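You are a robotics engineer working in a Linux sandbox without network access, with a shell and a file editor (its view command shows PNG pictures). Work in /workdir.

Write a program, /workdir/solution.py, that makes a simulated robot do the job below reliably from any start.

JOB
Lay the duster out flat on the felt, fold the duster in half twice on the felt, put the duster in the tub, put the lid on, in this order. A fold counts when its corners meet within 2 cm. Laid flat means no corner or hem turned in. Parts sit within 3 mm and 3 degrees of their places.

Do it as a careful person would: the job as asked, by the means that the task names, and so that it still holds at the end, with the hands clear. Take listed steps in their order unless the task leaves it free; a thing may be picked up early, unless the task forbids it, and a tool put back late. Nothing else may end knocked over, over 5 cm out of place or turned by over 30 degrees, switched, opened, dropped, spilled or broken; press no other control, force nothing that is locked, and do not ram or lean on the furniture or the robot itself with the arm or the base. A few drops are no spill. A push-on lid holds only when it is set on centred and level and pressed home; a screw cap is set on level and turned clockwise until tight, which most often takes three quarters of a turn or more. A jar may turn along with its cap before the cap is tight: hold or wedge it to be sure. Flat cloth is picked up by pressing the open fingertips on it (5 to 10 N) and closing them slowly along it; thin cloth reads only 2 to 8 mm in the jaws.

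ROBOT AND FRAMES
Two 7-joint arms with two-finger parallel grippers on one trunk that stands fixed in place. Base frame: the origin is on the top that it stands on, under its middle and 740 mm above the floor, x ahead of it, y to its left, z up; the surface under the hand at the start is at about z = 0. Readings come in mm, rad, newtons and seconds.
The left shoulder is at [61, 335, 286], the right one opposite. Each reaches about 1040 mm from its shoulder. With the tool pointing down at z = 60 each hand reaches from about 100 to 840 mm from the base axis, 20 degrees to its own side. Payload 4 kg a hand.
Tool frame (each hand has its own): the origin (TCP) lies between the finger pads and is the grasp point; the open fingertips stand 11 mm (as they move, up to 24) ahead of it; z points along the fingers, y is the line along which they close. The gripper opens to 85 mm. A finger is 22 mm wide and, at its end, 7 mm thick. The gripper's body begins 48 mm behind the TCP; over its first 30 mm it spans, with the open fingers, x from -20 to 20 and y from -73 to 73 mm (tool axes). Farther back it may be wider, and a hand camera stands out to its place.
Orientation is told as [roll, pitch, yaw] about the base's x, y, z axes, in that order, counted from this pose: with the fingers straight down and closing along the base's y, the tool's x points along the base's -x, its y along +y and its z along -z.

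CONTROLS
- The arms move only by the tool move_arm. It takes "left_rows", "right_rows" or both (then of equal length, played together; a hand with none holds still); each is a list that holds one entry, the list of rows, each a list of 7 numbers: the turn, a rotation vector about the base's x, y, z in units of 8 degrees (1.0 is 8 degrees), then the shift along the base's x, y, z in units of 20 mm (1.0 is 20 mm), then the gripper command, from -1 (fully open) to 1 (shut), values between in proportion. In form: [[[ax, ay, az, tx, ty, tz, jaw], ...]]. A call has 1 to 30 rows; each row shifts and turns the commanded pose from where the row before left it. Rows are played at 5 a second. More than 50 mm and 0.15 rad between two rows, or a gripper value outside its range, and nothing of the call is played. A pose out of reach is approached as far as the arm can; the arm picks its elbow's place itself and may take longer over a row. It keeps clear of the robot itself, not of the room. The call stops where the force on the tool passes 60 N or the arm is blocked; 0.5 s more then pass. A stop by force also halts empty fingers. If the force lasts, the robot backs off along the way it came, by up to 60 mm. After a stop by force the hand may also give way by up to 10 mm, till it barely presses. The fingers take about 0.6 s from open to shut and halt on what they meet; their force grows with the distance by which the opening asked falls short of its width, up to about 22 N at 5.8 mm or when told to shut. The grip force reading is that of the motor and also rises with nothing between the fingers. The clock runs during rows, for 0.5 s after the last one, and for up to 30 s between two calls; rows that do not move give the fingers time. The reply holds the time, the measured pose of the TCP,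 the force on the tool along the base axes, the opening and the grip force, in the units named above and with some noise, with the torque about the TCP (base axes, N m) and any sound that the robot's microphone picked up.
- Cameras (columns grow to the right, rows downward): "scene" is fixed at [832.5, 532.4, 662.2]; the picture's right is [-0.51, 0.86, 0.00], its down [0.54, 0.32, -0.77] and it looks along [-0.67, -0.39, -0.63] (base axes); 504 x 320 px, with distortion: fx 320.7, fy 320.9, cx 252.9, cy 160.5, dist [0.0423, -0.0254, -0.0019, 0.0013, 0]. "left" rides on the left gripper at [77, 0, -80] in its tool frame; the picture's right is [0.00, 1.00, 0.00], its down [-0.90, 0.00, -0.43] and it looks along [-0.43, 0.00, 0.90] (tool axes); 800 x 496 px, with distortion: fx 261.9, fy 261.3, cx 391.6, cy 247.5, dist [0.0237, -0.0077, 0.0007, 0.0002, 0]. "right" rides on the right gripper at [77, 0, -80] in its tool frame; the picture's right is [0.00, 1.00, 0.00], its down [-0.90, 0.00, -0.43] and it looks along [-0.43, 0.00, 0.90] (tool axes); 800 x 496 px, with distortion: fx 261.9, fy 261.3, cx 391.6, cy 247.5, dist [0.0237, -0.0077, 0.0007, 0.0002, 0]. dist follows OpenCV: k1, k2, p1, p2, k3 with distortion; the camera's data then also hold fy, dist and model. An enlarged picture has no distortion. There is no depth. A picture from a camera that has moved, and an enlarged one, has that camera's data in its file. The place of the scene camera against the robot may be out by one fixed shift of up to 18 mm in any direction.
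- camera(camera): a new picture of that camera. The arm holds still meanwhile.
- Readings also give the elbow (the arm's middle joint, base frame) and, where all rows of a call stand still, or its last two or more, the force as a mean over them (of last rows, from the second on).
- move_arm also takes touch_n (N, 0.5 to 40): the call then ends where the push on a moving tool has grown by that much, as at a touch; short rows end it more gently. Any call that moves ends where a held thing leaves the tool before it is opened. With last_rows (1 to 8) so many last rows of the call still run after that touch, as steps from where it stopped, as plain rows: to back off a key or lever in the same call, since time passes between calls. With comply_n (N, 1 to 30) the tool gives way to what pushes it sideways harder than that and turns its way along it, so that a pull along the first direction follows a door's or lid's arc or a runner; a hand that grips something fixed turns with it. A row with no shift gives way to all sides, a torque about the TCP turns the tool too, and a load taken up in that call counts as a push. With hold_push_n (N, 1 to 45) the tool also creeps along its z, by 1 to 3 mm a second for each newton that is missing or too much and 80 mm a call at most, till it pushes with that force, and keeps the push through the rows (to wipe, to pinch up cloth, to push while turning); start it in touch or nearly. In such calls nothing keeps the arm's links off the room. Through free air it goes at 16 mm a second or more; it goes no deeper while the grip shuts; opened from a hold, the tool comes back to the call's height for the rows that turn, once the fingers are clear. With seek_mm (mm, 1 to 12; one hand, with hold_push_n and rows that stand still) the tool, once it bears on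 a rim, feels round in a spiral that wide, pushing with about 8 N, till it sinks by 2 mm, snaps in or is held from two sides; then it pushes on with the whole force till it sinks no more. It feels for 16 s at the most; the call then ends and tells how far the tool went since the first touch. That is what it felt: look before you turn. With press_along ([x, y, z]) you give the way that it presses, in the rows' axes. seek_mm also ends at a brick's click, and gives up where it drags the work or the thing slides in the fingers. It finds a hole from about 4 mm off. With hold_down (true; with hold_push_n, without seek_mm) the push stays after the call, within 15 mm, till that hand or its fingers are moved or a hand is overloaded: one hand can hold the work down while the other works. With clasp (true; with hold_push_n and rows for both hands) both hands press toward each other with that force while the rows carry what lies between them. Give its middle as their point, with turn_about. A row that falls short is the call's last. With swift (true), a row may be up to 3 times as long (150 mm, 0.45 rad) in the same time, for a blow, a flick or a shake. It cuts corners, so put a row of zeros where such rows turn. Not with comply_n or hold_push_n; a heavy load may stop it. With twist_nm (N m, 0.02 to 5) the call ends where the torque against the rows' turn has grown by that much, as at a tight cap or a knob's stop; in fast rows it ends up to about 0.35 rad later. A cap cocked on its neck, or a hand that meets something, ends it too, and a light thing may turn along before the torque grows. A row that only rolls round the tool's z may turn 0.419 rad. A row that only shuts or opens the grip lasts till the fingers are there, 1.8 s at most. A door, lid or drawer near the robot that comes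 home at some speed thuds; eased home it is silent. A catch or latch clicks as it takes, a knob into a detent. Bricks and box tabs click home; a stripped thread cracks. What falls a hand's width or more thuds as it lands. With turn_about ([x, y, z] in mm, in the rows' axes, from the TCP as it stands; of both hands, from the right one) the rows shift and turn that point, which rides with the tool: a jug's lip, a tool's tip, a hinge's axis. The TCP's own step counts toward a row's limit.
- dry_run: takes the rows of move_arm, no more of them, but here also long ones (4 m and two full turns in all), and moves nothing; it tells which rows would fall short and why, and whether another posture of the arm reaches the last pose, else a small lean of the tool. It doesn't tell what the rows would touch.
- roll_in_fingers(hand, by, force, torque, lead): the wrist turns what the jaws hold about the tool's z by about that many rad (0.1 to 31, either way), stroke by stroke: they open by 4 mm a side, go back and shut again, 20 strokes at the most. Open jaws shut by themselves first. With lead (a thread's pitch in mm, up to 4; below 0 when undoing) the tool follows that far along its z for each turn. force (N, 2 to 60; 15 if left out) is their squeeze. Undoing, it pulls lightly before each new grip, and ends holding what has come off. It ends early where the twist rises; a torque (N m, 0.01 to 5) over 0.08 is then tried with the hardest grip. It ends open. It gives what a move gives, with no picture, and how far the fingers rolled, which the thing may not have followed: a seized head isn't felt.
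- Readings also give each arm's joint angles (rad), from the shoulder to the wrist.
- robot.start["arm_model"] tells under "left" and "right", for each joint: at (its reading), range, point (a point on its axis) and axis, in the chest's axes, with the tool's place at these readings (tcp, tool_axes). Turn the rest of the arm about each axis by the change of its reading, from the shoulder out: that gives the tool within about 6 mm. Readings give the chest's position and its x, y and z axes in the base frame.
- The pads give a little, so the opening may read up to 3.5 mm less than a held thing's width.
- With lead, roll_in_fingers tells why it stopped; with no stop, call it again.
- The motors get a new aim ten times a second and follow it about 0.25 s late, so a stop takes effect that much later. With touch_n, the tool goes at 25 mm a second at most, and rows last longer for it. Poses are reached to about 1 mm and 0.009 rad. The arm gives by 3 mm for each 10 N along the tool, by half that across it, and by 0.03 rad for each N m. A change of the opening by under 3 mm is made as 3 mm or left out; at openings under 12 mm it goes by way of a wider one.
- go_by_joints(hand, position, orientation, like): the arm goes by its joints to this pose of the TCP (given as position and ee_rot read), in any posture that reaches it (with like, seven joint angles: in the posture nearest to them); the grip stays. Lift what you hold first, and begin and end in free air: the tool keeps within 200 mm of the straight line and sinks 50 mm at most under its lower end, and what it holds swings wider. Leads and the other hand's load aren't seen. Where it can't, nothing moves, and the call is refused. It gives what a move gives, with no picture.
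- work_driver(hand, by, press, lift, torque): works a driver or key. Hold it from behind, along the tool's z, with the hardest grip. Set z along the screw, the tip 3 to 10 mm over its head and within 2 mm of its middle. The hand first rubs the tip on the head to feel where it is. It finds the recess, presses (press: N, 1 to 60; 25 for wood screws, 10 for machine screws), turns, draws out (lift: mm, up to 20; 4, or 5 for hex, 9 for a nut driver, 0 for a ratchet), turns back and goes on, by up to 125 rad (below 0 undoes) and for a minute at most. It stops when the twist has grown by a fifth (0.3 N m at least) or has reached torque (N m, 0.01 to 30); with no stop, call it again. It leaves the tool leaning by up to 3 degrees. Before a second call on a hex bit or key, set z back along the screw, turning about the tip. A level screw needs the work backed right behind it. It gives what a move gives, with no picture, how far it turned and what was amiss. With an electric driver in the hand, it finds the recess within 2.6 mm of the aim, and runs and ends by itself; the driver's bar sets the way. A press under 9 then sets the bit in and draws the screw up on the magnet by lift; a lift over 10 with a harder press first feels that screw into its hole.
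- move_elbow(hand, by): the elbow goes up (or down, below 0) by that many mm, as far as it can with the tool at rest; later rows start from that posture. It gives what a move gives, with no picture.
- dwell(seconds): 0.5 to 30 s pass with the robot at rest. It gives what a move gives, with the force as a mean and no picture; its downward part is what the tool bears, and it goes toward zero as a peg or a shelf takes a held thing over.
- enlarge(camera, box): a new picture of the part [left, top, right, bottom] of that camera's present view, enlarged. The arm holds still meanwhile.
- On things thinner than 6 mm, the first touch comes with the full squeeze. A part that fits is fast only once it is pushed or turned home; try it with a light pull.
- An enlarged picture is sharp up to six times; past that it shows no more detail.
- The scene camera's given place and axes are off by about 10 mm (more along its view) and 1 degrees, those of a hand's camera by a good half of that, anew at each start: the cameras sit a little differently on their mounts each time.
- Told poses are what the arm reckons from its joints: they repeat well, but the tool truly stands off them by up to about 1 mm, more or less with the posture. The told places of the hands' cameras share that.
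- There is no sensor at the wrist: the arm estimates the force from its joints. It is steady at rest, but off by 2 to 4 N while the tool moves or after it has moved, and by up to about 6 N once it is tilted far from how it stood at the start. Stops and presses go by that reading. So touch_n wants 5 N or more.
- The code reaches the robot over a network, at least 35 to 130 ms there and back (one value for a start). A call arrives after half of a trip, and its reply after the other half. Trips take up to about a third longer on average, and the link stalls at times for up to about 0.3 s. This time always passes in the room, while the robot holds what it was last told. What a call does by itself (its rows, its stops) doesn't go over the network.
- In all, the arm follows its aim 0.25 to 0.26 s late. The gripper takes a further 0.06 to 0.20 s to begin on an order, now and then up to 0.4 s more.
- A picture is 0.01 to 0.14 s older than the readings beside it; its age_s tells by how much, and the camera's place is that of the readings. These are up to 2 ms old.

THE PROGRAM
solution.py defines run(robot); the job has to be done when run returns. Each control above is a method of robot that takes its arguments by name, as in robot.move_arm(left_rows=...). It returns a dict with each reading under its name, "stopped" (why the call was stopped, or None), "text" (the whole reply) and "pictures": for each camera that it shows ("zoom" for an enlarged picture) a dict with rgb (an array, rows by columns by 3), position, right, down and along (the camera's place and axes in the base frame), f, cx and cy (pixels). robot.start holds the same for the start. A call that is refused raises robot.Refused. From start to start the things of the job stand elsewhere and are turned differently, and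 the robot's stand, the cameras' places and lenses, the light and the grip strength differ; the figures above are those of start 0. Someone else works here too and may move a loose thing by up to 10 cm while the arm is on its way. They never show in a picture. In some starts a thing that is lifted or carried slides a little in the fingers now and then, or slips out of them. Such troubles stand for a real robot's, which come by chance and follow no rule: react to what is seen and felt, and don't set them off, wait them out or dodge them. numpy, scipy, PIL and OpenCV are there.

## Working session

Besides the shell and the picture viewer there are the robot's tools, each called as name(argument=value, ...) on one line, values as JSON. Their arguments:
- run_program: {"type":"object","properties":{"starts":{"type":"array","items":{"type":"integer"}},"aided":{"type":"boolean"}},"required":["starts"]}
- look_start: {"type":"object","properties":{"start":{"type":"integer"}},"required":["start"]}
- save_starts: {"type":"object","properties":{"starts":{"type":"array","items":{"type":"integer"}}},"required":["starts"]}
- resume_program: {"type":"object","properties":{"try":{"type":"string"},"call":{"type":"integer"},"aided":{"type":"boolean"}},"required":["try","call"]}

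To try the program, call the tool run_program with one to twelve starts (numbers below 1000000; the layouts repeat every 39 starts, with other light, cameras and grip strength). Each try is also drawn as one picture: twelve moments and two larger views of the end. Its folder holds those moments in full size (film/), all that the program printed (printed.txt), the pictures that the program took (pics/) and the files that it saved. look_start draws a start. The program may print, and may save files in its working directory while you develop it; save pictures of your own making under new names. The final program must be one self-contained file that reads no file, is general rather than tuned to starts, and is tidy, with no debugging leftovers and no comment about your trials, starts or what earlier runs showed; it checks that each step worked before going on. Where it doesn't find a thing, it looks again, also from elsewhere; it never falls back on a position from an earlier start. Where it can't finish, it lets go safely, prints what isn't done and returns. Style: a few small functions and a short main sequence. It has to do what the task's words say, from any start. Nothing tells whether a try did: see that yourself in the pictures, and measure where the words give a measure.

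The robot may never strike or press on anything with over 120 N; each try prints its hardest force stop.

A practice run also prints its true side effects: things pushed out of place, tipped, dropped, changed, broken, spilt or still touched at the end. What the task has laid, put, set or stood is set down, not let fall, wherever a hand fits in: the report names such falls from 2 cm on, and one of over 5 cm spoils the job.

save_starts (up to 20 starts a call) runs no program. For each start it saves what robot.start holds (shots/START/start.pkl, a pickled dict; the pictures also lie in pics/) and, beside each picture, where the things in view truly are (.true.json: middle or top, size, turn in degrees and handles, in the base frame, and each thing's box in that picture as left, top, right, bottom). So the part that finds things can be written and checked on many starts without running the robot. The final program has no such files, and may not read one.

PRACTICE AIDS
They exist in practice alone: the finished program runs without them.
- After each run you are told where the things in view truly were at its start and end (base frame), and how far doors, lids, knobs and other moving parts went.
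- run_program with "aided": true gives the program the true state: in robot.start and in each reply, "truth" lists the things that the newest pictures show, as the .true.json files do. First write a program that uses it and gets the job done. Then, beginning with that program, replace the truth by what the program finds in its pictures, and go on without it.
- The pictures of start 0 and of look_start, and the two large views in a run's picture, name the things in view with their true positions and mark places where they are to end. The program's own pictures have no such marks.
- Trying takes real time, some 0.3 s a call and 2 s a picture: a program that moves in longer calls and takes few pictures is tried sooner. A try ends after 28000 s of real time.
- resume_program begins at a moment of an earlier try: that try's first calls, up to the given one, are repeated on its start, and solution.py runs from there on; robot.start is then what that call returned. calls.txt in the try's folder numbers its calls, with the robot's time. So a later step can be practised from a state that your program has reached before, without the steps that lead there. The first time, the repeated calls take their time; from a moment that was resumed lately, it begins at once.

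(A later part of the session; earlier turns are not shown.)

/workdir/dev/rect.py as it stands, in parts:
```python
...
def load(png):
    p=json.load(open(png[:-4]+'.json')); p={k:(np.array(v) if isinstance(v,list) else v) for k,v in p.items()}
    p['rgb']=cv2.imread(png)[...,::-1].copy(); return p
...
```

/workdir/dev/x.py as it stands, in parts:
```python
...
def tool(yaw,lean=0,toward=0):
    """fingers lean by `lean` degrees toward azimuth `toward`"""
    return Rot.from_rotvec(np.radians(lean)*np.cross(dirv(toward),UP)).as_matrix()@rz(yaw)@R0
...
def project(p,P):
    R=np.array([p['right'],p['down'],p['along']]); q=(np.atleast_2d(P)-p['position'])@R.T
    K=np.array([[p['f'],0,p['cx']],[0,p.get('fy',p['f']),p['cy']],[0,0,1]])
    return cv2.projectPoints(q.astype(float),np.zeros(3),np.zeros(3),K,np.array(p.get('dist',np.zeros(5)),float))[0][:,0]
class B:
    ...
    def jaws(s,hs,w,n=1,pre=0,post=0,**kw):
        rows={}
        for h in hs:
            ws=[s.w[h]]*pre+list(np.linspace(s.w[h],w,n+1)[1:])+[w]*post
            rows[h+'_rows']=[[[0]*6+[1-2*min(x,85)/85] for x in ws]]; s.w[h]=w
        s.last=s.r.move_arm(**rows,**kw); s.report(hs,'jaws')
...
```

View /workdir/view/m.png

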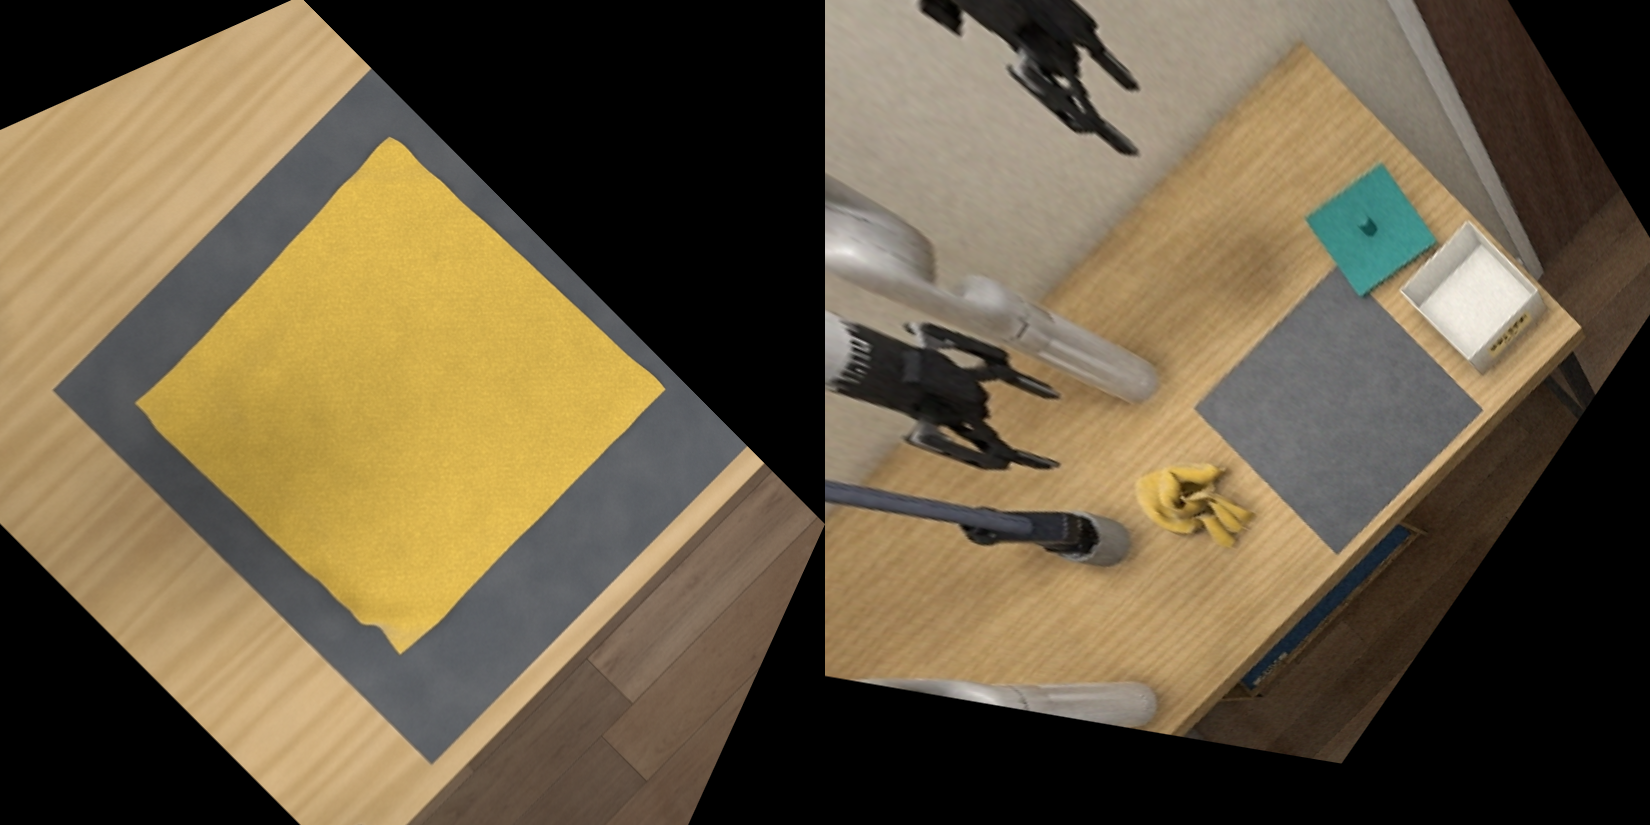

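```bash
mkdir -p /workdir/src; cd /workdir/src; cat > a_head.py <<'E'
"""Spread the duster on the felt, fold it twice, put it in the tub and put the lid on.

Places and directions on the table are complex numbers (x + iy, mm, base frame); angles are in rad.
"""
from collections import namedtuple
from itertools import combinations, product

import cv2
import numpy as np
from scipy.ndimage import gaussian_filter1d, maximum_filter1d
from scipy.optimize import least_squares
from scipy.spatial.transform import Rotation

Square = namedtuple('Square', 'at axis side')
Kind = namedtuple('Kind', 'name side top edge_colour')  # edge_colour: RGB mix that rises on leaving it
Pose = namedtuple('Pose', 'at z yaw lean')  # of the shut fingertips; lean points the way they slant
Grip = namedtuple('Grip', 'at inward')  # middle between the open fingers; the line they close along
Corner = namedtuple('Corner', 'at inward angle blunt index')

FELT = Kind('felt', 420, 0, (1, 0, -1))
TUB = Kind('tub', 190, 50, (0, 0, -1))
LID = Kind('lid', 192, 10, (2, -2, 0))
SEATED_LID = LID._replace(top=53)
DUSTER_SIDE = 297
QUARTERS = 1j ** np.arange(4)

HANDS = ('left', 'right')
SHOULDER = {'left': 61 + 335j, 'right': 61 - 335j}
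SHOULDER_Z, UPPER_ARM, FOREARM, WRIST_TO_TIP, TCP_TO_TIP, OPEN = 286, 421, 314, 333, 24, 85
MAST = -12 + 0j


class Hitch(Exception):
    """A step went wrong in a way that another try may mend."""


def unit(v):
    return v / abs(v)


def along(v, direction):
    return (v * np.conj(direction)).real


def xyz(at, z):
    return np.stack(np.broadcast_arrays(np.real(at), np.imag(at), z), -1).astype(float)


def grid(centre, half, step, axis=1):
    line = np.arange(-half, half + step / 2, step)
    return centre + axis * (line[None, :] + 1j * line[:, None])


def outside(square, points):
    """How far the points lie outside the square; below zero inside it."""
    local = (points - square.at) / square.axis
    return np.maximum(abs(local.real), abs(local.imag)) - square.side / 2

E
cat > b_vision.py <<'E'

# ---------------------------------------------------------------- pictures

class View:
    """A picture with its camera's geometry; `mount` corrects the camera's told place and axes."""

    def __init__(self, picture, mount=np.zeros(6)):
        self.picture, self.mount = picture, mount
        self.rgb = np.asarray(picture['rgb'], np.float32)
        self.red, self.blue, self.light = tones(self.rgb)
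        self.wood = (abs(self.red) < 0.08) & (abs(self.blue) < 0.1) & (self.light > -0.35)

    def frame(self, mount):
        told = np.array([self.picture[k] for k in ('right', 'down', 'along')], float)
        axes = Rotation.from_rotvec(mount[3:] / 1000).as_matrix() @ told
        return np.array(self.picture['position']) + mount[:3] @ told, axes

    def rays(self, points, z):
        place, axes = self.frame(self.mount)
        return (xyz(points, z) - place) @ axes.T

    def landing(self, rays, z, mount):
        place, axes = self.frame(mount)
        ways = rays @ axes
        hits = place + ways * ((z - place[2]) / ways[:, 2])[:, None]
        return hits[:, 0] + 1j * hits[:, 1]

    def read(self, image, points, z):
        """The image's values at these points of the level plane z; zero where they are not in view."""
        lens, rays = self.picture, self.rays(points, z)
        x, y = (rays[..., i] / np.maximum(rays[..., 2], 1) for i in (0, 1))
        k1, k2, p1, p2 = lens.get('dist', np.zeros(5))[:4]
        r2 = x * x + y * y
        radial = 1 + k1 * r2 + k2 * r2 * r2
        u = lens['cx'] + lens['f'] * (x * radial + 2 * p1 * x * y + p2 * (r2 + 2 * x * x))
        v = lens['cy'] + lens.get('fy', lens['f']) * (y * radial + 2 * p2 * x * y + p1 * (r2 + 2 * y * y))
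        u[r2 > 3.5] = -9
        return cv2.remap(np.float32(image), np.float32(u), np.float32(v), cv2.INTER_LINEAR)

    def shows(self, kind):
        """Which pixels have that thing's colour."""
        if kind.name == 'lid':
            return self.red < -0.35
        grey = (abs(self.red + 0.19) < 0.08) & (abs(self.blue - 0.36) < 0.14)
        return grey & ((self.light > 0) if kind is TUB else (abs(self.light + 0.5) < 0.4))


def tones(rgb):
    """Log redness, blueness and lightness of each pixel, counted from those of the wooden top."""
    log = np.log(cv2.GaussianBlur(rgb, (0, 0), 0.7) + 4)
    tone = np.dstack([log[..., 0] - log[..., 1], log[..., 2] - log[..., 1], log[..., 1]])
    sample, wood = tone[::4, ::4].reshape(-1, 3), np.array([0.19, -0.37, 5.1])
    for spread in (0.15, 0.1, 0.07):
        like = sample[(abs(sample - wood) < [spread, spread, 0.4]).all(1)]
        if len(like) > 100:
            wood = np.median(like, 0)
    return np.moveaxis(tone - wood.astype(np.float32), -1, 0)


def search(views, kind, around, radius):
    """The square of that kind that fits the views best, to some mm, or None."""
    step = 6
    points = grid(around, radius + kind.side * 0.7, step)
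    votes = sum(v.read(v.shows(kind) - 1.0 * (v.wood if kind is FELT else ~v.shows(kind)) * (1 if kind is FELT else 0.5),
                       points, kind.top) for v in views)
    size, box = len(points), round(kind.side / step) | 1
    middle, found = (size - 1) / 2, []
    for degrees in range(0, 90, 2):
        turned = cv2.warpAffine(votes, cv2.getRotationMatrix2D((middle, middle), degrees, 1), (size, size))
        inner, outer = (cv2.boxFilter(turned, -1, (n, n), normalize=False, borderType=cv2.BORDER_CONSTANT)
                        for n in (box, box + 8))
        _, score, _, (col, row) = cv2.minMaxLoc(2 * inner - outer)
        axis = np.exp(1j * np.radians(degrees))
        found.append((score, Square(around + axis * step * complex(col - middle, row - middle), axis, kind.side)))
    score, square = max(found, key=lambda entry: entry[0])
    return square if score > 0.3 * box * box else None


def edge_rays(view, kind, square, span):
    """Camera rays to the colour edges near the square's sides, and the side that each belongs to."""
    offsets = np.arange(-span - 2, span + 2.1, 0.5)
    sides = np.repeat(QUARTERS, 40)
    feet = square.side * (0.5 + 1j * np.tile(np.linspace(-0.46, 0.46, 40), 4))
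    points = square.at + square.axis * sides[:, None] * (feet[:, None] + offsets)
    profile = view.read(view.rgb @ np.float32(kind.edge_colour), points, kind.top)
    in_view = view.read(view.light > -1.2, points, kind.top)[:, :len(offsets) // 2 + 4].min(1) > 0.9
    slope = gaussian_filter1d(profile, 1.5, axis=1, order=1)
    rows, peak = np.arange(len(feet)), slope[:, 3:-3].argmax(1) + 3
    before, top, after = (slope[rows, peak + k] for k in (-1, 0, 1))
    shift = 0.5 * np.clip((before - after) / np.minimum(2 * (before - 2 * top + after), -1e-6), -1, 1)
    good = in_view & (top > 3)
    return view.rays(points[rows, peak] + square.axis * sides * shift, kind.top)[good], sides[good]


def refine(views, kind, square, calibrate=False):
    """Fits the square to its edges: with its apparent size, or else with the camera's mount. None if unseen."""
    for span in (16, 7, 3):
        edges = [edge_rays(view, kind, square, span) for view in views]

        def misses(x):
            mount = x[3:] if calibrate else views[0].mount
            side = kind.side if calibrate else x[3]
            gaps = [along(view.landing(rays, kind.top, mount) - complex(*x[:2]), sides * np.exp(1j * x[2])) - side / 2
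                    for view, (rays, sides) in zip(views, edges)]
            return np.concatenate(gaps + [x[3:] / 20 if calibrate else [(side - kind.side) / 20]])

        start = [square.at.real, square.at.imag, np.angle(square.axis), *(views[0].mount if calibrate else [square.side])]
        fit = least_squares(misses, start, loss='cauchy', f_scale=span / 6, x_scale='jac')
        square = Square(complex(*fit.x[:2]), np.exp(1j * fit.x[2]), kind.side if calibrate else fit.x[3])
        for view in views if calibrate else ():
            view.mount = fit.x[3:]
    return square if (abs(fit.fun) < 1).sum() > 50 * len(views) else None


def find_wall(views, felt):
    """The way from the felt to the wall, which faces the table's front edge, and its distance."""
    points = grid(felt.at, 720, 10, felt.axis)
    wood = sum(view.read(view.wood, points, 0) for view in views) > 0.9
    wood = cv2.morphologyEx(np.uint8(wood), cv2.MORPH_OPEN, np.ones((4, 4))) > 0
    ways = felt.axis * QUARTERS
    beyond = [wood[abs(points - felt.at - way * 330) < 100].mean() for way in ways]
    back = -ways[np.argmin(beyond)]
    return back, np.clip(np.percentile(along(points[wood] - felt.at, back), 97), 400, 540)


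def duster_ring(views, around, radius, step, felt, tub):
    """The duster's outline on the table as points 2 mm apart, anticlockwise, or None."""
    points = grid(around, radius, step)
    limit = np.where(outside(felt, points) < -3 * step, 0.03, -0.16)
    mask = np.zeros(points.shape, bool)
    for view in views:
        hue = view.read((view.red > -0.13) & (view.red < 0.15) & (view.light > -1.6), points, 2)
        mask |= (view.read(view.blue, points, 2) < limit) & (hue > 0.5)
    if tub:
        mask &= outside(tub, points) > 0
    mask = cv2.morphologyEx(np.uint8(mask), cv2.MORPH_OPEN, np.ones((2, 2) if step > 3 else (3, 3)))
    contours = cv2.findContours(mask, cv2.RETR_EXTERNAL, cv2.CHAIN_APPROX_NONE)[0]
    contour = max(contours, key=cv2.contourArea, default=None)
    if contour is None or cv2.contourArea(contour) * step ** 2 < 3000:
        return None
    ring = gaussian_filter1d(points[contour[:, 0, 1], contour[:, 0, 0]], 1, mode='wrap')
    ring = ring if area(ring) > 0 else ring[::-1]
    way = np.cumsum(abs(ring - np.roll(ring, 1)))
    return np.interp(np.arange(0, way[-1], 2), way, ring, period=way[-1])


def area(ring):
    return (np.conj(ring) * np.roll(ring, -1)).imag.sum() / 2

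E
cat > /workdir/dev/t1.py <<'E'
import pickle,json,time
exec(open('/workdir/src/a_head.py').read()+open('/workdir/src/b_vision.py').read())
for s in range(40):
    st=pickle.load(open(f'/workdir/shots/{s}/start.pkl','rb')); T={t['name']:t for t in json.load(open(f'/workdir/shots/{s}/pics/000_scene.true.json'))['things']}
    t0=time.time(); views=[View(p) for p in st['pictures'].values()]
    felt=search(views,FELT,300,700); lid=search(views,LID,felt.at,600); tub=search(views,TUB,felt.at,450)
    def err(q,t): 
        if q is None: return 'None'
        c=t.get('top',t.get('centre')); return f"{abs(q.at-complex(*c[:2])):4.0f} {(np.degrees(np.angle(q.axis))-t['yaw']+45)%90-45:4.0f}"
    back,dist=find_wall(views,felt); ring=duster_ring(views,felt.at,650,4,felt,tub)
    print(s,'felt',err(felt,T['felt']),'lid',err(lid,T['tub lid']),'tub',err(tub,T['tub']),'wall',round(np.degrees(np.angle(back))-T['felt']['yaw']),round(dist),'duster',None if ring is None else (round(abs(ring.mean()-complex(*T['duster']['centre'][:2]))),round(area(ring))),round(time.time()-t0,2))
E
python /workdir/dev/t1.py
```

```text
0 felt   14   -1 lid   10    1 tub    8   -2 wall 89 540 duster (44, 20191) 0.51
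1 felt   11    1 lid    4   -1 tub    5    1 wall 91 540 duster (30, 15975) 0.76
2 felt    5   -1 lid   12    0 tub    4    0 wall 89 540 duster (28, 21512) 0.39
3 felt   20   -1 lid   24   -1 tub   26   -2 wall 89 540 duster (19, 26678) 0.46
4 felt   11    0 lid    5    0 tub   13    0 wall 90 540 duster (61, 9923) 0.68
5 felt   19    1 lid   17   -2 tub   14    1 wall 91 540 duster (41, 18295) 0.73
6 felt   11    1 lid    7    1 tub    4   -3 wall 91 540 duster (23, 19410) 0.69
7 felt   13   -1 lid   20    1 tub   17    0 wall 89 540 duster (21, 26525) 0.63
8 felt    7   -1 lid    9    0 tub   11   -1 wall 89 540 duster (35, 22021) 0.48
9 felt    3    1 lid    2   -1 tub    2    2 wall 91 540 duster (49, 16603) 0.46
10 felt   14    1 lid   24    0 tub   11   -2 wall 91 540 duster (14, 20629) 0.56
11 felt   17    1 lid   14    3 tub   19   -2 wall 91 540 duster (59, 17946) 0.4
12 felt    8    1 lid    8    2 tub    5   -2 wall 91 540 duster (3, 22040) 0.63
13 felt   10   -1 lid    9   -1 tub   17    2 wall 89 540 duster (15, 24860) 0.7
14 felt    9    1 lid    5   -2 tub    9    1 wall 91 540 duster (21, 25165) 0.71
15 felt    3   -1 lid    4   -1 tub    1    1 wall 89 540 duster (14, 22344) 0.66
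16 felt    4   -1 lid    5    1 tub   11    3 wall 89 540 duster (12, 22576) 0.64
17 felt   51   -1 lid   10    3 tub    9   -1 wall 89 540 duster (49, 18243) 0.58
18 felt    9    1 lid    8    2 tub    3    1 wall 91 540 duster (15, 24750) 0.64
19 felt    4   -1 lid    1    1 tub    1   -2 wall 89 540 duster (15, 26251) 0.69
20 felt    6   -1 lid    4    0 tub   10   -1 wall 89 540 duster (23, 18354) 0.75
21 felt   13    1 lid   15    2 tub   15    1 wall 91 540 duster (18, 26070) 0.45
22 felt    6    1 lid   15    1 tub   11    1 wall 91 540 duster (13, 23867) 0.46
23 felt    6    1 lid   19    1 tub   19    0 wall 91 540 duster (12, 16301) 0.38
24 felt    9   -1 lid   10    0 tub   12   -1 wall 89 540 duster (13, 19421) 0.38
25 felt   14   -1 lid    9   -2 tub    8    1 wall 89 540 duster (16, 20638) 0.65
26 felt    9    1 lid    2    0 tub    8    1 wall 91 540 duster (27, 19133) 0.7
27 felt   37    1 lid    1    2 tub   33    0 wall 91 540 duster (70, 15099) 0.71
28 felt   10   -1 lid   11    0 tub   10   -1 wall 89 540 duster (8, 19504) 0.67
29 felt    5    1 lid   12   -2 tub   22    0 wall 91 540 duster (23, 24035) 0.62
30 felt    6    1 lid   17    3 tub   12    1 wall 91 540 duster (17, 17842) 0.61
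31 felt    5   -1 lid    4    1 tub    3    4 wall 89 540 duster (21, 23354) 0.66
32 felt   26    1 lid   12    2 tub    9    2 wall 91 540 duster (59, 10586) 0.68
33 felt   32   -1 lid   10    2 tub   12   -2 wall 89 540 duster (54, 19716) 0.69
34 felt    3    1 lid    3   -1 tub    6    1 wall 91 540 duster (16, 27110) 0.63
35 felt   15    1 lid   10    1 tub   18   -1 wall 91 540 duster (12, 24025) 0.7
36 felt   11    1 lid   10    0 tub    7   -1 wall 91 540 duster (85, 9240) 0.49
37 felt    9    1 lid    3    0 tub   31    3 wall 91 540 duster (40, 26281) 0.67
38 felt   57   15 lid   10   -2 tub   10    0 wall 105 540 duster (90, 14905) 0.44
39 felt   17   -1 lid   10    1 tub   14    0 wall 89 540 duster (47, 18551) 0.61
```

```bash
cd /workdir; cat > /tmp/a.py <<'E'
import pickle,numpy as np
np.set_printoptions(precision=2,suppress=True,linewidth=200)
for s in (0,1,4,8,9,13,16,34):
    st=pickle.load(open(f'shots/{s}/start.pkl','rb'))
    for h,S in (('left',61+335j),('right',61-335j)):
        p=st[h+'_position']; az=np.angle(complex(*p[:2])-S); e=(complex(*st[h+'_elbow'][:2])-S)/np.exp(1j*az)
        print(s,h,round(np.degrees(az)),np.array(st[h+'_joint angles']),np.round(e),st[h+'_ee_rot'])
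E
python /tmp/a.py
```

```text
0 left 23 [ 0.26  0.16  0.79  1.69 -0.12  1.34 -2.58] (57-41j) [-0.001, 0.0, 0.001]
0 right 47 [ 0.8   0.38 -0.01  1.48  0.    1.29  2.34] (157-4j) [0.0, 0.0, 0.0]
1 left -51 [ 1.    0.47  0.18  1.4  -0.09  1.28  2.33] (196-18j) [0.0, 0.0, 0.0]
1 right -32 [-0.16  0.09  0.45  1.96 -0.04  1.1  -2.51] (38+14j) [-0.002, 0.0, 0.002]
4 left -34 [ 0.34  0.47 -0.39  1.46  0.18  1.25  2.4 ] (181+50j) [0.0, 0.0, 0.0]
4 right -5 [ 0.56  0.5   1.08  1.44 -0.43  1.46 -2.62] (168+124j) [-0.003, 0.003, 0.009]
8 left -41 [ 0.73  0.86  0.07  0.58 -0.06  1.7   2.45] (322-3j) [0.0, -0.002, 0.0]
8 right -31 [-0.27  0.48  0.44  1.45 -0.21  1.25 -2.41] (189+50j) [0.0, -0.002, 0.0]
9 left -14 [-0.82  0.64 -1.81  1.67  0.62  1.64  2.14] (108+218j) [0.0, 0.0, 0.002]
9 right 33 [ 0.35  0.39 -0.33  1.28  0.12  1.5   2.48] (153-36j) [0.0, 0.0, 0.0]
13 left 21 [ 0.48  0.2   1.06  1.71 -0.18  1.34 -2.53] (63-67j) [0.0, 0.0, 0.0]
13 right 51 [ 0.9   0.46  0.03  1.38 -0.01  1.29  2.28] (191-0j) [0.002, -0.002, 0.002]
16 left 24 [-0.05  0.04  0.39  1.68 -0.01  1.42 -2.69] (14-4j) [0.0, 0.0, 0.0]
16 right 52 [ 0.92  0.47  0.04  1.28 -0.02  1.4   2.26] (195+1j) [0.0, 0.0, 0.002]
34 left 20 [-0.06  0.03  0.33  1.71 -0.01  1.4  -2.76] (14-3j) [0.0, -0.002, 0.0]
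34 right 49 [ 0.84  0.41  0.01  1.39 -0.01  1.35  2.31] (170-3j) [0.002, 0.0, 0.002]
```

```bash
cd /workdir/src; python - <<'E'
s=open('b_vision.py').read()
s=s.replace("""    votes = sum(v.read(v.shows(kind) - 1.0 * (v.wood if kind is FELT else ~v.shows(kind)) * (1 if kind is FELT else 0.5),
                       points, kind.top) for v in views)
""","""    votes = sum(view.read(view.shows(kind) - (1.0 * view.wood if kind is FELT else 0.5 * ~view.shows(kind)), points, kind.top)
                for view in views)
""")
open('b_vision.py','w').write(s)
E
cat > c_motion.py <<'E'

# ---------------------------------------------------------------- arms

# Balls (x, y, height over the fingertips, radius) that cover a hand with its camera.
HAND_BALLS = np.array([(0, y * side, z, r) for y, z, r in ((20, 12, 10), (32, 50, 18), (44, 85, 20)) for side in (1, -1)]
                      + [(0, 0, z, 42) for z in (115, 165, 220, 275, 333)]
                      + [(-77, 0, 112, 24), (-60, 20, 195, 30), (-60, -20, 195, 30), (50, 0, 125, 20)], float)
MAST_BALLS = np.array([(-10, 0, 30, 46), (35, 0, 90, 26), (-20, 0, 90, 30), (-70, 0, 90, 26), (-110, 0, 90, 26)]
                      + [(-15 - 0.27 * z, 0, 100 + z, 20) for z in range(30, 700, 45)], float)
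BASE_BALLS = np.array([(60, y, z, 48) for y in (330, -330) for z in range(30, 320, 55)], float)
JOINT_7_SENSE = {'left': -1, 'right': 1}
ANY_LEAN = [0j] + [size * np.exp(1j * way) for size in np.arange(0.15, 0.95, 0.15) for way in np.arange(12) * np.pi / 6]


def tilt(lean):
    return Rotation.from_rotvec([lean.imag, -lean.real, 0])


def attitude(pose):
    return tilt(complex(pose.lean)) * Rotation.from_rotvec([0, 0, pose.yaw])


def backed_off(pose, distance):
    x, y, z = attitude(pose).apply([0, 0, distance])
    return pose._replace(at=pose.at + complex(x, y), z=pose.z + z)


def raised(poses, by):
    return {hand: pose._replace(z=pose.z + by) for hand, pose in poses.items()}


def between(a, b, share):
    return Pose(*(p + (q - p) * share for p, q in zip(a, b)))


def bearing(hand, at):
    return np.angle(at - SHOULDER[hand])


def wound(hand, at, yaw):
    """The same yaw, wound so that it lies in the last joint's range."""
    return bearing(hand, at) - (bearing(hand, at) - yaw) % (2 * np.pi)


def arm_balls(hand, pose):
    """Balls that cover the hand and the arm with its elbow up, and how far the posture nears the arm's limits."""
    turn = attitude(pose).as_matrix()
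    tip, shoulder = xyz(pose.at, pose.z), xyz(SHOULDER[hand], SHOULDER_Z)
    wrist = tip + turn[:, 2] * WRIST_TO_TIP
    out, span = complex(*(wrist - shoulder)[:2]), np.linalg.norm(wrist - shoulder)
    rise = np.arctan2(wrist[2] - SHOULDER_Z, abs(out)) + np.arccos(
        np.clip((span ** 2 + UPPER_ARM ** 2 - FOREARM ** 2) / (2 * span * UPPER_ARM), -1, 1))
    elbow = shoulder + UPPER_ARM * xyz(unit(out) * np.cos(rise), np.sin(rise))
    bend = np.arccos((elbow - wrist) @ turn[:, 2] / np.linalg.norm(elbow - wrist))
    excess = [(span - 700) / 10, (300 - span) / 15, (bend - 1.85) / 0.06, (-UPPER_ARM * np.cos(rise) - 40) / 25,
              (abs(pose.yaw - np.angle(out) + np.pi) - 2.2) / 0.2, (abs(np.angle(out)) - 2.4) / 0.2]
    links = np.vstack([np.linspace(wrist, elbow, 6)[1:], np.linspace(elbow, shoulder, 7)[1:-1]])
    hand_part = np.c_[tip + HAND_BALLS[:, :3] @ turn.T, HAND_BALLS[:, 3]]
    return np.vstack([hand_part, np.c_[links, np.full(len(links), 46)]]), excess


def gap(a, b):
    return (np.linalg.norm(a[:, None, :3] - b[None, :, :3], axis=2) - a[:, None, 3] - b[None, :, 3]).min()


def crowding(poses):
    """The cost of the two arms being near each other."""
    if len(poses) < 2:
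        return 0
    return max(0, (25 - gap(*(arm_balls(hand, pose)[0] for hand, pose in poses.items()))) / 12) ** 2


class Arms:
    """Moves the hands along paths: lists of {hand: Pose}."""

    def __init__(self, robot):
        self.robot, self.state = robot, robot.start
        self.jaws = {hand: OPEN for hand in HANDS}

    def pose(self, hand):
        turn = Rotation.from_euler('xyz', self.state[hand + '_ee_rot'])
        down = turn.apply([0, 0, -1])
        x, y, z = self.state[hand + '_position'] + TCP_TO_TIP * down
        lean = complex(*down[:2]) / np.sinc(np.arccos(np.clip(-down[2], -1, 1)) / np.pi)
        yaw = (tilt(lean).inv() * turn).as_rotvec()[2]
        near = bearing(hand, complex(x, y)) - np.pi + JOINT_7_SENSE[hand] * self.state[hand + '_joint angles'][6]
        return Pose(complex(x, y), z, near + np.angle(np.exp(1j * (yaw - near))), lean)

    def poses(self, hands=HANDS):
        return {hand: self.pose(hand) for hand in hands}

    def holds(self, hand):
        return self.jaws[hand] == 0 and self.state[hand + '_opening'] > 1.1

    def rows(self, path, step, turn):
        now, rows = self.poses({hand for stop in path for hand in stop}), {}
        for stop in path:
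            goals = {**now, **stop}
            count = max(max(abs(complex(abs(b.at - a.at), b.z - a.z)) / step, (abs(b.yaw - a.yaw) + abs(b.lean - a.lean)) / turn)
                        for a, b in zip(now.values(), goals.values()))
            for hand in now:
                poses = [between(now[hand], goals[hand], share) for share in np.linspace(0, 1, int(count) + 2)]
                places = np.array([xyz(*backed_off(pose, TCP_TO_TIP)[:2]) for pose in poses])
                turns = [(attitude(b) * attitude(a).inv()).as_rotvec(degrees=True) for a, b in zip(poses, poses[1:])]
                rows.setdefault(hand, []).extend(
                    np.r_[t / 8, shift / 20, 1 - 2 * self.jaws[hand] / OPEN].tolist() for t, shift in zip(turns, np.diff(places, axis=0)))
            now = goals
        return rows

    def can_follow(self, path):
        for coarse in (1, 2, 4, 8):
            rows = self.rows(path, 120 * coarse, 0.5 * coarse)
            if max(map(len, rows.values())) <= 30:
                break
        try:
            reply = self.robot.dry_run(**{hand + '_rows': [some] for hand, some in rows.items()})
        except self.robot.Refused:
            return False
        return not any('fall short' in key for key in reply)

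    def play(self, rows, **options):
        """Plays the rows; tells why they were stopped, if they were."""
        for first in range(0, max(map(len, rows.values())), 30):
            self.state = self.robot.move_arm(**{hand + '_rows': [some[first:first + 30]] for hand, some in rows.items()}, **options)
            if self.state['stopped']:
                return self.state['stopped']

    def follow(self, path, step=40):
        stopped = self.play(self.rows(path, step, 0.14))
        for hand, goal in path[-1].items():
            pose = self.pose(hand)
            if stopped or abs(pose.at - goal.at) > 8 or abs(pose.z - goal.z) > 15 or abs(pose.yaw - goal.yaw) > 0.1:
                raise Hitch(f'the {hand} hand did not get there: {stopped}')

    def feel(self, path, step, force):
        """Follows the path until a hand feels this force; tells whether it did."""
        return bool(self.play(self.rows(path, step, 0.14), touch_n=force))

    def set_jaws(self, hands, opening):
        self.jaws.update({hand: opening for hand in hands})
        self.play({hand: [[0] * 6 + [1 - 2 * opening / OPEN]] * 2 for hand in hands})

    def rub(self, shifts, opening, force, settle=3):
        """Presses the fingertips down and slowly sets the jaws, while each hand shifts as given."""
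        rows, count = {}, int(max(abs(self.jaws[hand] - opening) for hand in shifts) // 4.5) + 1
        for hand, shift in shifts.items():
            widths = np.r_[[self.jaws[hand]] * settle, np.linspace(self.jaws[hand], opening, count + 1)[1:], [opening] * 2]
            steps = np.r_[[0] * settle, [shift / count] * count, 0, 0] + 0.12 * (-1) ** np.arange(len(widths))
            rows[hand] = [[0, 0, 0, s.real / 20, s.imag / 20, 0, 1 - 2 * w / OPEN] for s, w in zip(steps + 0j, widths)]
            self.jaws[hand] = opening
        self.play(rows, hold_push_n=force)

    def travel(self, goals):
        """Takes the hands through the air to these poses, by the first way that is clear of the robot."""
        now = self.poses(goals)
        for height, swing, together in product((130, 300), (True, False), (True, False)):
            legs = {hand: air_way(hand, now[hand], goals[hand], height, swing) for hand in goals}
            if together:
                paths = [[dict(zip(legs, stop)) for stop in zip(*legs.values())]]
            else:
                paths = [[{hand: pose} for hand in order for pose in legs[hand]] for order in (HANDS, HANDS[::-1]) if len(goals) > 1]
            for path in paths:
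                if self.can_follow(path):
                    self.follow(path)
                    return self.right_elbows(goals)
        raise Hitch('no clear way for the ' + ' and '.join(goals) + ' arm')

    def right_elbows(self, hands):
        for hand in hands:
            wrist = backed_off(self.pose(hand), WRIST_TO_TIP).at
            elbow = complex(*self.state[hand + '_elbow'][:2])
            if abs(along(elbow - SHOULDER[hand], 1j * unit(wrist - SHOULDER[hand]))) > 70:
                try:
                    self.state = self.robot.move_elbow(hand=hand, by=150)
                except self.robot.Refused:
                    pass


def air_way(hand, start, goal, height, swing):
    """Up to the height, across (in a swing round the shoulder, or straight) and down."""
    a, b = (pose._replace(z=max(pose.z, height)) for pose in (start, goal))
    way = [between(a, b, share) for share in np.linspace(0, 1, 4)]
    if swing:
        arc = np.exp(np.linspace(np.log(a.at - SHOULDER[hand]), np.log(b.at - SHOULDER[hand]), 4))
        way = [pose._replace(at=SHOULDER[hand] + at) for pose, at in zip(way, arc)]
    return way + [goal]

E
cat > d_bench.py <<'E'

# ---------------------------------------------------------------- the workplace

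class Bench:
    """What is known of the table and the things on it, and the hands that work there."""

    def __init__(self, robot):
        self.robot, self.arms = robot, Arms(robot)
        self.random = np.random.default_rng(0)
        self.mounts = {}
        self.felt = self.tub = self.lid = self.duster = self.wall = None

    def strain(self, hand, pose, in_tub=False):
        """The cost of a pose, from the arm's limits and from nearness to things; 0 is easy, 9 is out."""
        balls, excess = arm_balls(hand, pose)
        at, z, radius = balls[:, 0] + 1j * balls[:, 1], balls[:, 2], balls[:, 3]
        gaps = [gap(balls, MAST_BALLS) - 10, gap(balls[:len(HAND_BALLS)], BASE_BALLS) - 10, (z - radius)[4:].min(),
                self.wall[1] - 30 - (along(at - self.felt.at, self.wall[0]) + radius).max()]
        for thing, top in ((None if in_tub else self.tub, TUB.top), (self.lid, LID.top)):
            if thing:
                gaps.append((np.hypot(np.maximum(outside(thing, at), 0), np.maximum(z - top, 0)) - radius).min())
        return sum(max(0, e) ** 2 for e in excess + [(12 - g) / 5 for g in gaps])

    def stance(self, hand, pose, leans=ANY_LEAN, back=0, **options):
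        """(cost, pose) for the easiest of these leans, added to the pose's own and then backed off along the tool."""
        best = np.inf, pose
        for lean in leans:
            if abs(lean) ** 2 * 6 >= best[0]:
                break
            leant = backed_off(pose._replace(lean=pose.lean + lean), back)
            best = min(best, (abs(lean) ** 2 * 6 + self.strain(hand, leant, **options), leant), key=cost_of)
        return best

    def resting(self, hand, busy):
        """A pose for the idle hand, out of the busy one's way."""
        def cost(pose):
            apart = gap(arm_balls(hand, pose)[0], arm_balls(*busy)[0])
            return self.strain(hand, pose) - min(abs(pose.at - busy[1].at), 520) / 60 - min(apart, 150) / 50
        now = self.arms.pose(hand)
        places = SHOULDER[hand] + 380 * np.exp(1j * np.radians(np.arange(-90, 91, 15)))
        poses = [Pose(at, 230, bearing(hand, at) - np.pi, 0j) for at in places]
        return min([(cost(pose) + abs(pose.at - now.at) / 500, pose) for pose in poses]
                   + [(cost(now) - 0.5, now)] * (now.z > 150), key=cost_of)[1]

    def go_alone(self, hand, pose):
        other = HANDS[hand == 'left']
        rest = self.resting(other, (hand, pose))
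        self.arms.travel({hand: pose} if rest == self.arms.pose(other) else {hand: pose, other: rest})

    def outlooks(self, at, back, hands=HANDS, axis=None):
        """(cost, hand, pose) for looking down on a place, the best first."""
        found = []
        for hand, way in product(hands, (axis or self.felt.axis) * QUARTERS):
            yaw = wound(hand, at, np.angle(way))
            cost, pose = self.stance(hand, Pose(at + way * (300 - back) / 3.5, 0, yaw, 0j), back=back)
            x, y, _ = attitude(pose).apply([-77, 0, 104])
            cost += (abs(pose.at + complex(x, y) - at) / 80) ** 2 + abs(yaw - self.arms.pose(hand).yaw) / 4
            found.append((cost + abs(at - SHOULDER[hand]) / 500 + (hand not in self.mounts), hand, pose))
        return sorted(found, key=cost_of)

    def picture(self, camera, close=False):
        if close:
            picture = self.robot.enlarge(camera=camera, box=[140, 0, 660, 322])['pictures']['zoom']
        else:
            picture = self.robot.camera(camera=camera)['pictures'][camera]
        return View(picture, self.mounts.get(camera, np.zeros(6)))

    def view_from(self, outlooks, close=True):
        """A picture from the first of these outlooks that a hand gets to."""
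        for _, hand, pose in outlooks[:4]:
            self.arms.jaws[hand] = OPEN
            try:
                self.go_alone(hand, pose)
            except Hitch:
                continue
            return self.picture(hand, close)
        raise Hitch('no hand gets to look there')

    def all_views(self):
        return [self.picture(camera) for camera in ('scene',) + HANDS]

    def calibrate(self, hand):
        """Finds the felt exactly, and how the hand's camera sits on its mount, from views of the felt's edges."""
        views, outlooks = [], self.outlooks(self.felt.at, 380, [hand])
        ordered = sorted(outlooks[:3], key=lambda outlook: outlook[2].yaw)
        if abs(ordered[0][2].yaw - self.arms.pose(hand).yaw) > abs(ordered[-1][2].yaw - self.arms.pose(hand).yaw):
            ordered.reverse()
        for outlook in ordered:
            try:
                views.append(self.view_from([outlook], close=False))
            except Hitch:
                continue
        felt = len(views) > 1 and search(views, FELT, self.felt.at, 120)
        felt = felt and refine(views, FELT, felt, calibrate=True)
        if not felt:
            raise Hitch('the felt is not seen from above')
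        self.felt, self.mounts[hand] = felt, views[0].mount
        return views

    def look_down(self, at, back, axis=None):
        """A close view of the place from above, by a calibrated camera."""
        hand = self.outlooks(at, back, axis=axis)[0][1]
        if hand not in self.mounts:
            self.calibrate(hand)
        return self.view_from(self.outlooks(at, back, [hand], axis))

    def measure(self, kind, guess):
        """The tub's or the lid's exact place, looked for near the guess and then all over the table."""
        for _ in range(4):
            if guess:
                view = self.look_down(guess.at, 235 + kind.top, guess.axis)
                seen = search([view], kind, guess.at, 130)
                exact = seen and abs(seen.at - guess.at) < 30 and refine([view], kind, seen)
                if exact and abs(exact.side - kind.side) < 9:
                    return exact
            guess = guess and seen or search(self.all_views(), kind, self.felt.at, 550)
        raise Hitch(f'the {kind.name} is not to be seen')


def cost_of(entry):
    return entry[0]


def survey(bench):
    """Finds the felt, the wall, the tub and the lid."""
    views = bench.all_views()
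    bench.felt = search(views, FELT, 300, 700)
    if not bench.felt:
        raise Hitch('the felt is not to be seen')
    bench.wall = find_wall(views, bench.felt)
    tub = search(views, TUB, bench.felt.at, 450)
    hand = bench.outlooks((tub or bench.felt).at, 285)[0][1]
    views += bench.calibrate(hand)
    bench.wall = find_wall(views, bench.felt)
    bench.tub = bench.measure(TUB, tub)
    bench.lid = bench.measure(LID, search(views, LID, bench.felt.at, 550))
    ring = duster_ring(views, bench.felt.at, 650, 4, bench.felt, bench.tub)
    bench.duster = bench.felt.at if ring is None else ring.mean()

E
cat > z_dev.py <<'E'

# ---- dev tail
import time, pickle, sys, traceback
T0=time.time()
def log(*a): print(f'[{time.time()-T0:.0f}]',*a,flush=True)
def fmt(p): return f'({p.at.real:.0f},{p.at.imag:.0f},{p.z:.0f} y{np.degrees(p.yaw):.0f} l{np.degrees(abs(p.lean)):.0f})'
class Spy:
    def __init__(s,r): s.r=r; s.start=r.start; s.Refused=r.Refused; s.truth={}; s.n=0; s.t=0
    def __getattr__(s,name):
        f=getattr(s.r,name)
        def g(**k):
            s.n+=1
            try: r=f(**k)
            except s.Refused as e: log(s.n,'REFUSED',name,e); raise
            s.t=r.get('t',s.t)
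            if name in('camera','enlarge'): s.truth.update({t['name']:t for t in r.get('truth',[])})
            if name=='dry_run':
                for key in r:
                    if 'fall short' in key: log(s.n,'dry',key[:5],r[key][:150])
            elif r.get('stopped'): log(s.n,'STOP',r['stopped'][:160])
            if name=='move_elbow': log(s.n,'elbow',k,r[k['hand']+'_elbow'])
            return r
        return g
def sq(q): return None if not q else f'({q.at.real:.1f},{q.at.imag:.1f} {np.degrees(np.angle(q.axis)):.1f} {q.side:.1f})'
E
cat > /workdir/dev/build.sh <<'E'
#!/bin/bash
cd /workdir/src; cat a_head.py b_vision.py c_motion.py d_bench.py $(ls e_*.py f_*.py 2>/dev/null) z_dev.py $1 > /workdir/solution.py; python -c "exec(open('/workdir/solution.py').read())"
E
chmod +x /workdir/dev/build.sh; cat > /workdir/dev/r1.py <<'E'
def run(robot):
    spy=Spy(robot); b=Bench(spy)
    log('t0',time.strftime('%X'))
    survey(b)
    log('t',spy.t,'mount',{h:m.round(1) for h,m in b.mounts.items()},'felt',sq(b.felt),'tub',sq(b.tub),'lid',sq(b.lid),'wall',b.wall)
    o=b.outlooks(b.duster,250); log([(round(c,1),h,fmt(p)) for c,h,p in o])
    v=b.view_from(o); ring=duster_ring([v],b.duster,300,1.5,b.felt,b.tub); log('duster',b.duster,ring.mean(),area(ring))
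    log('t1',time.strftime('%X'))
E
/workdir/dev/build.sh ../dev/r1.py
```

```text
(no output)
```

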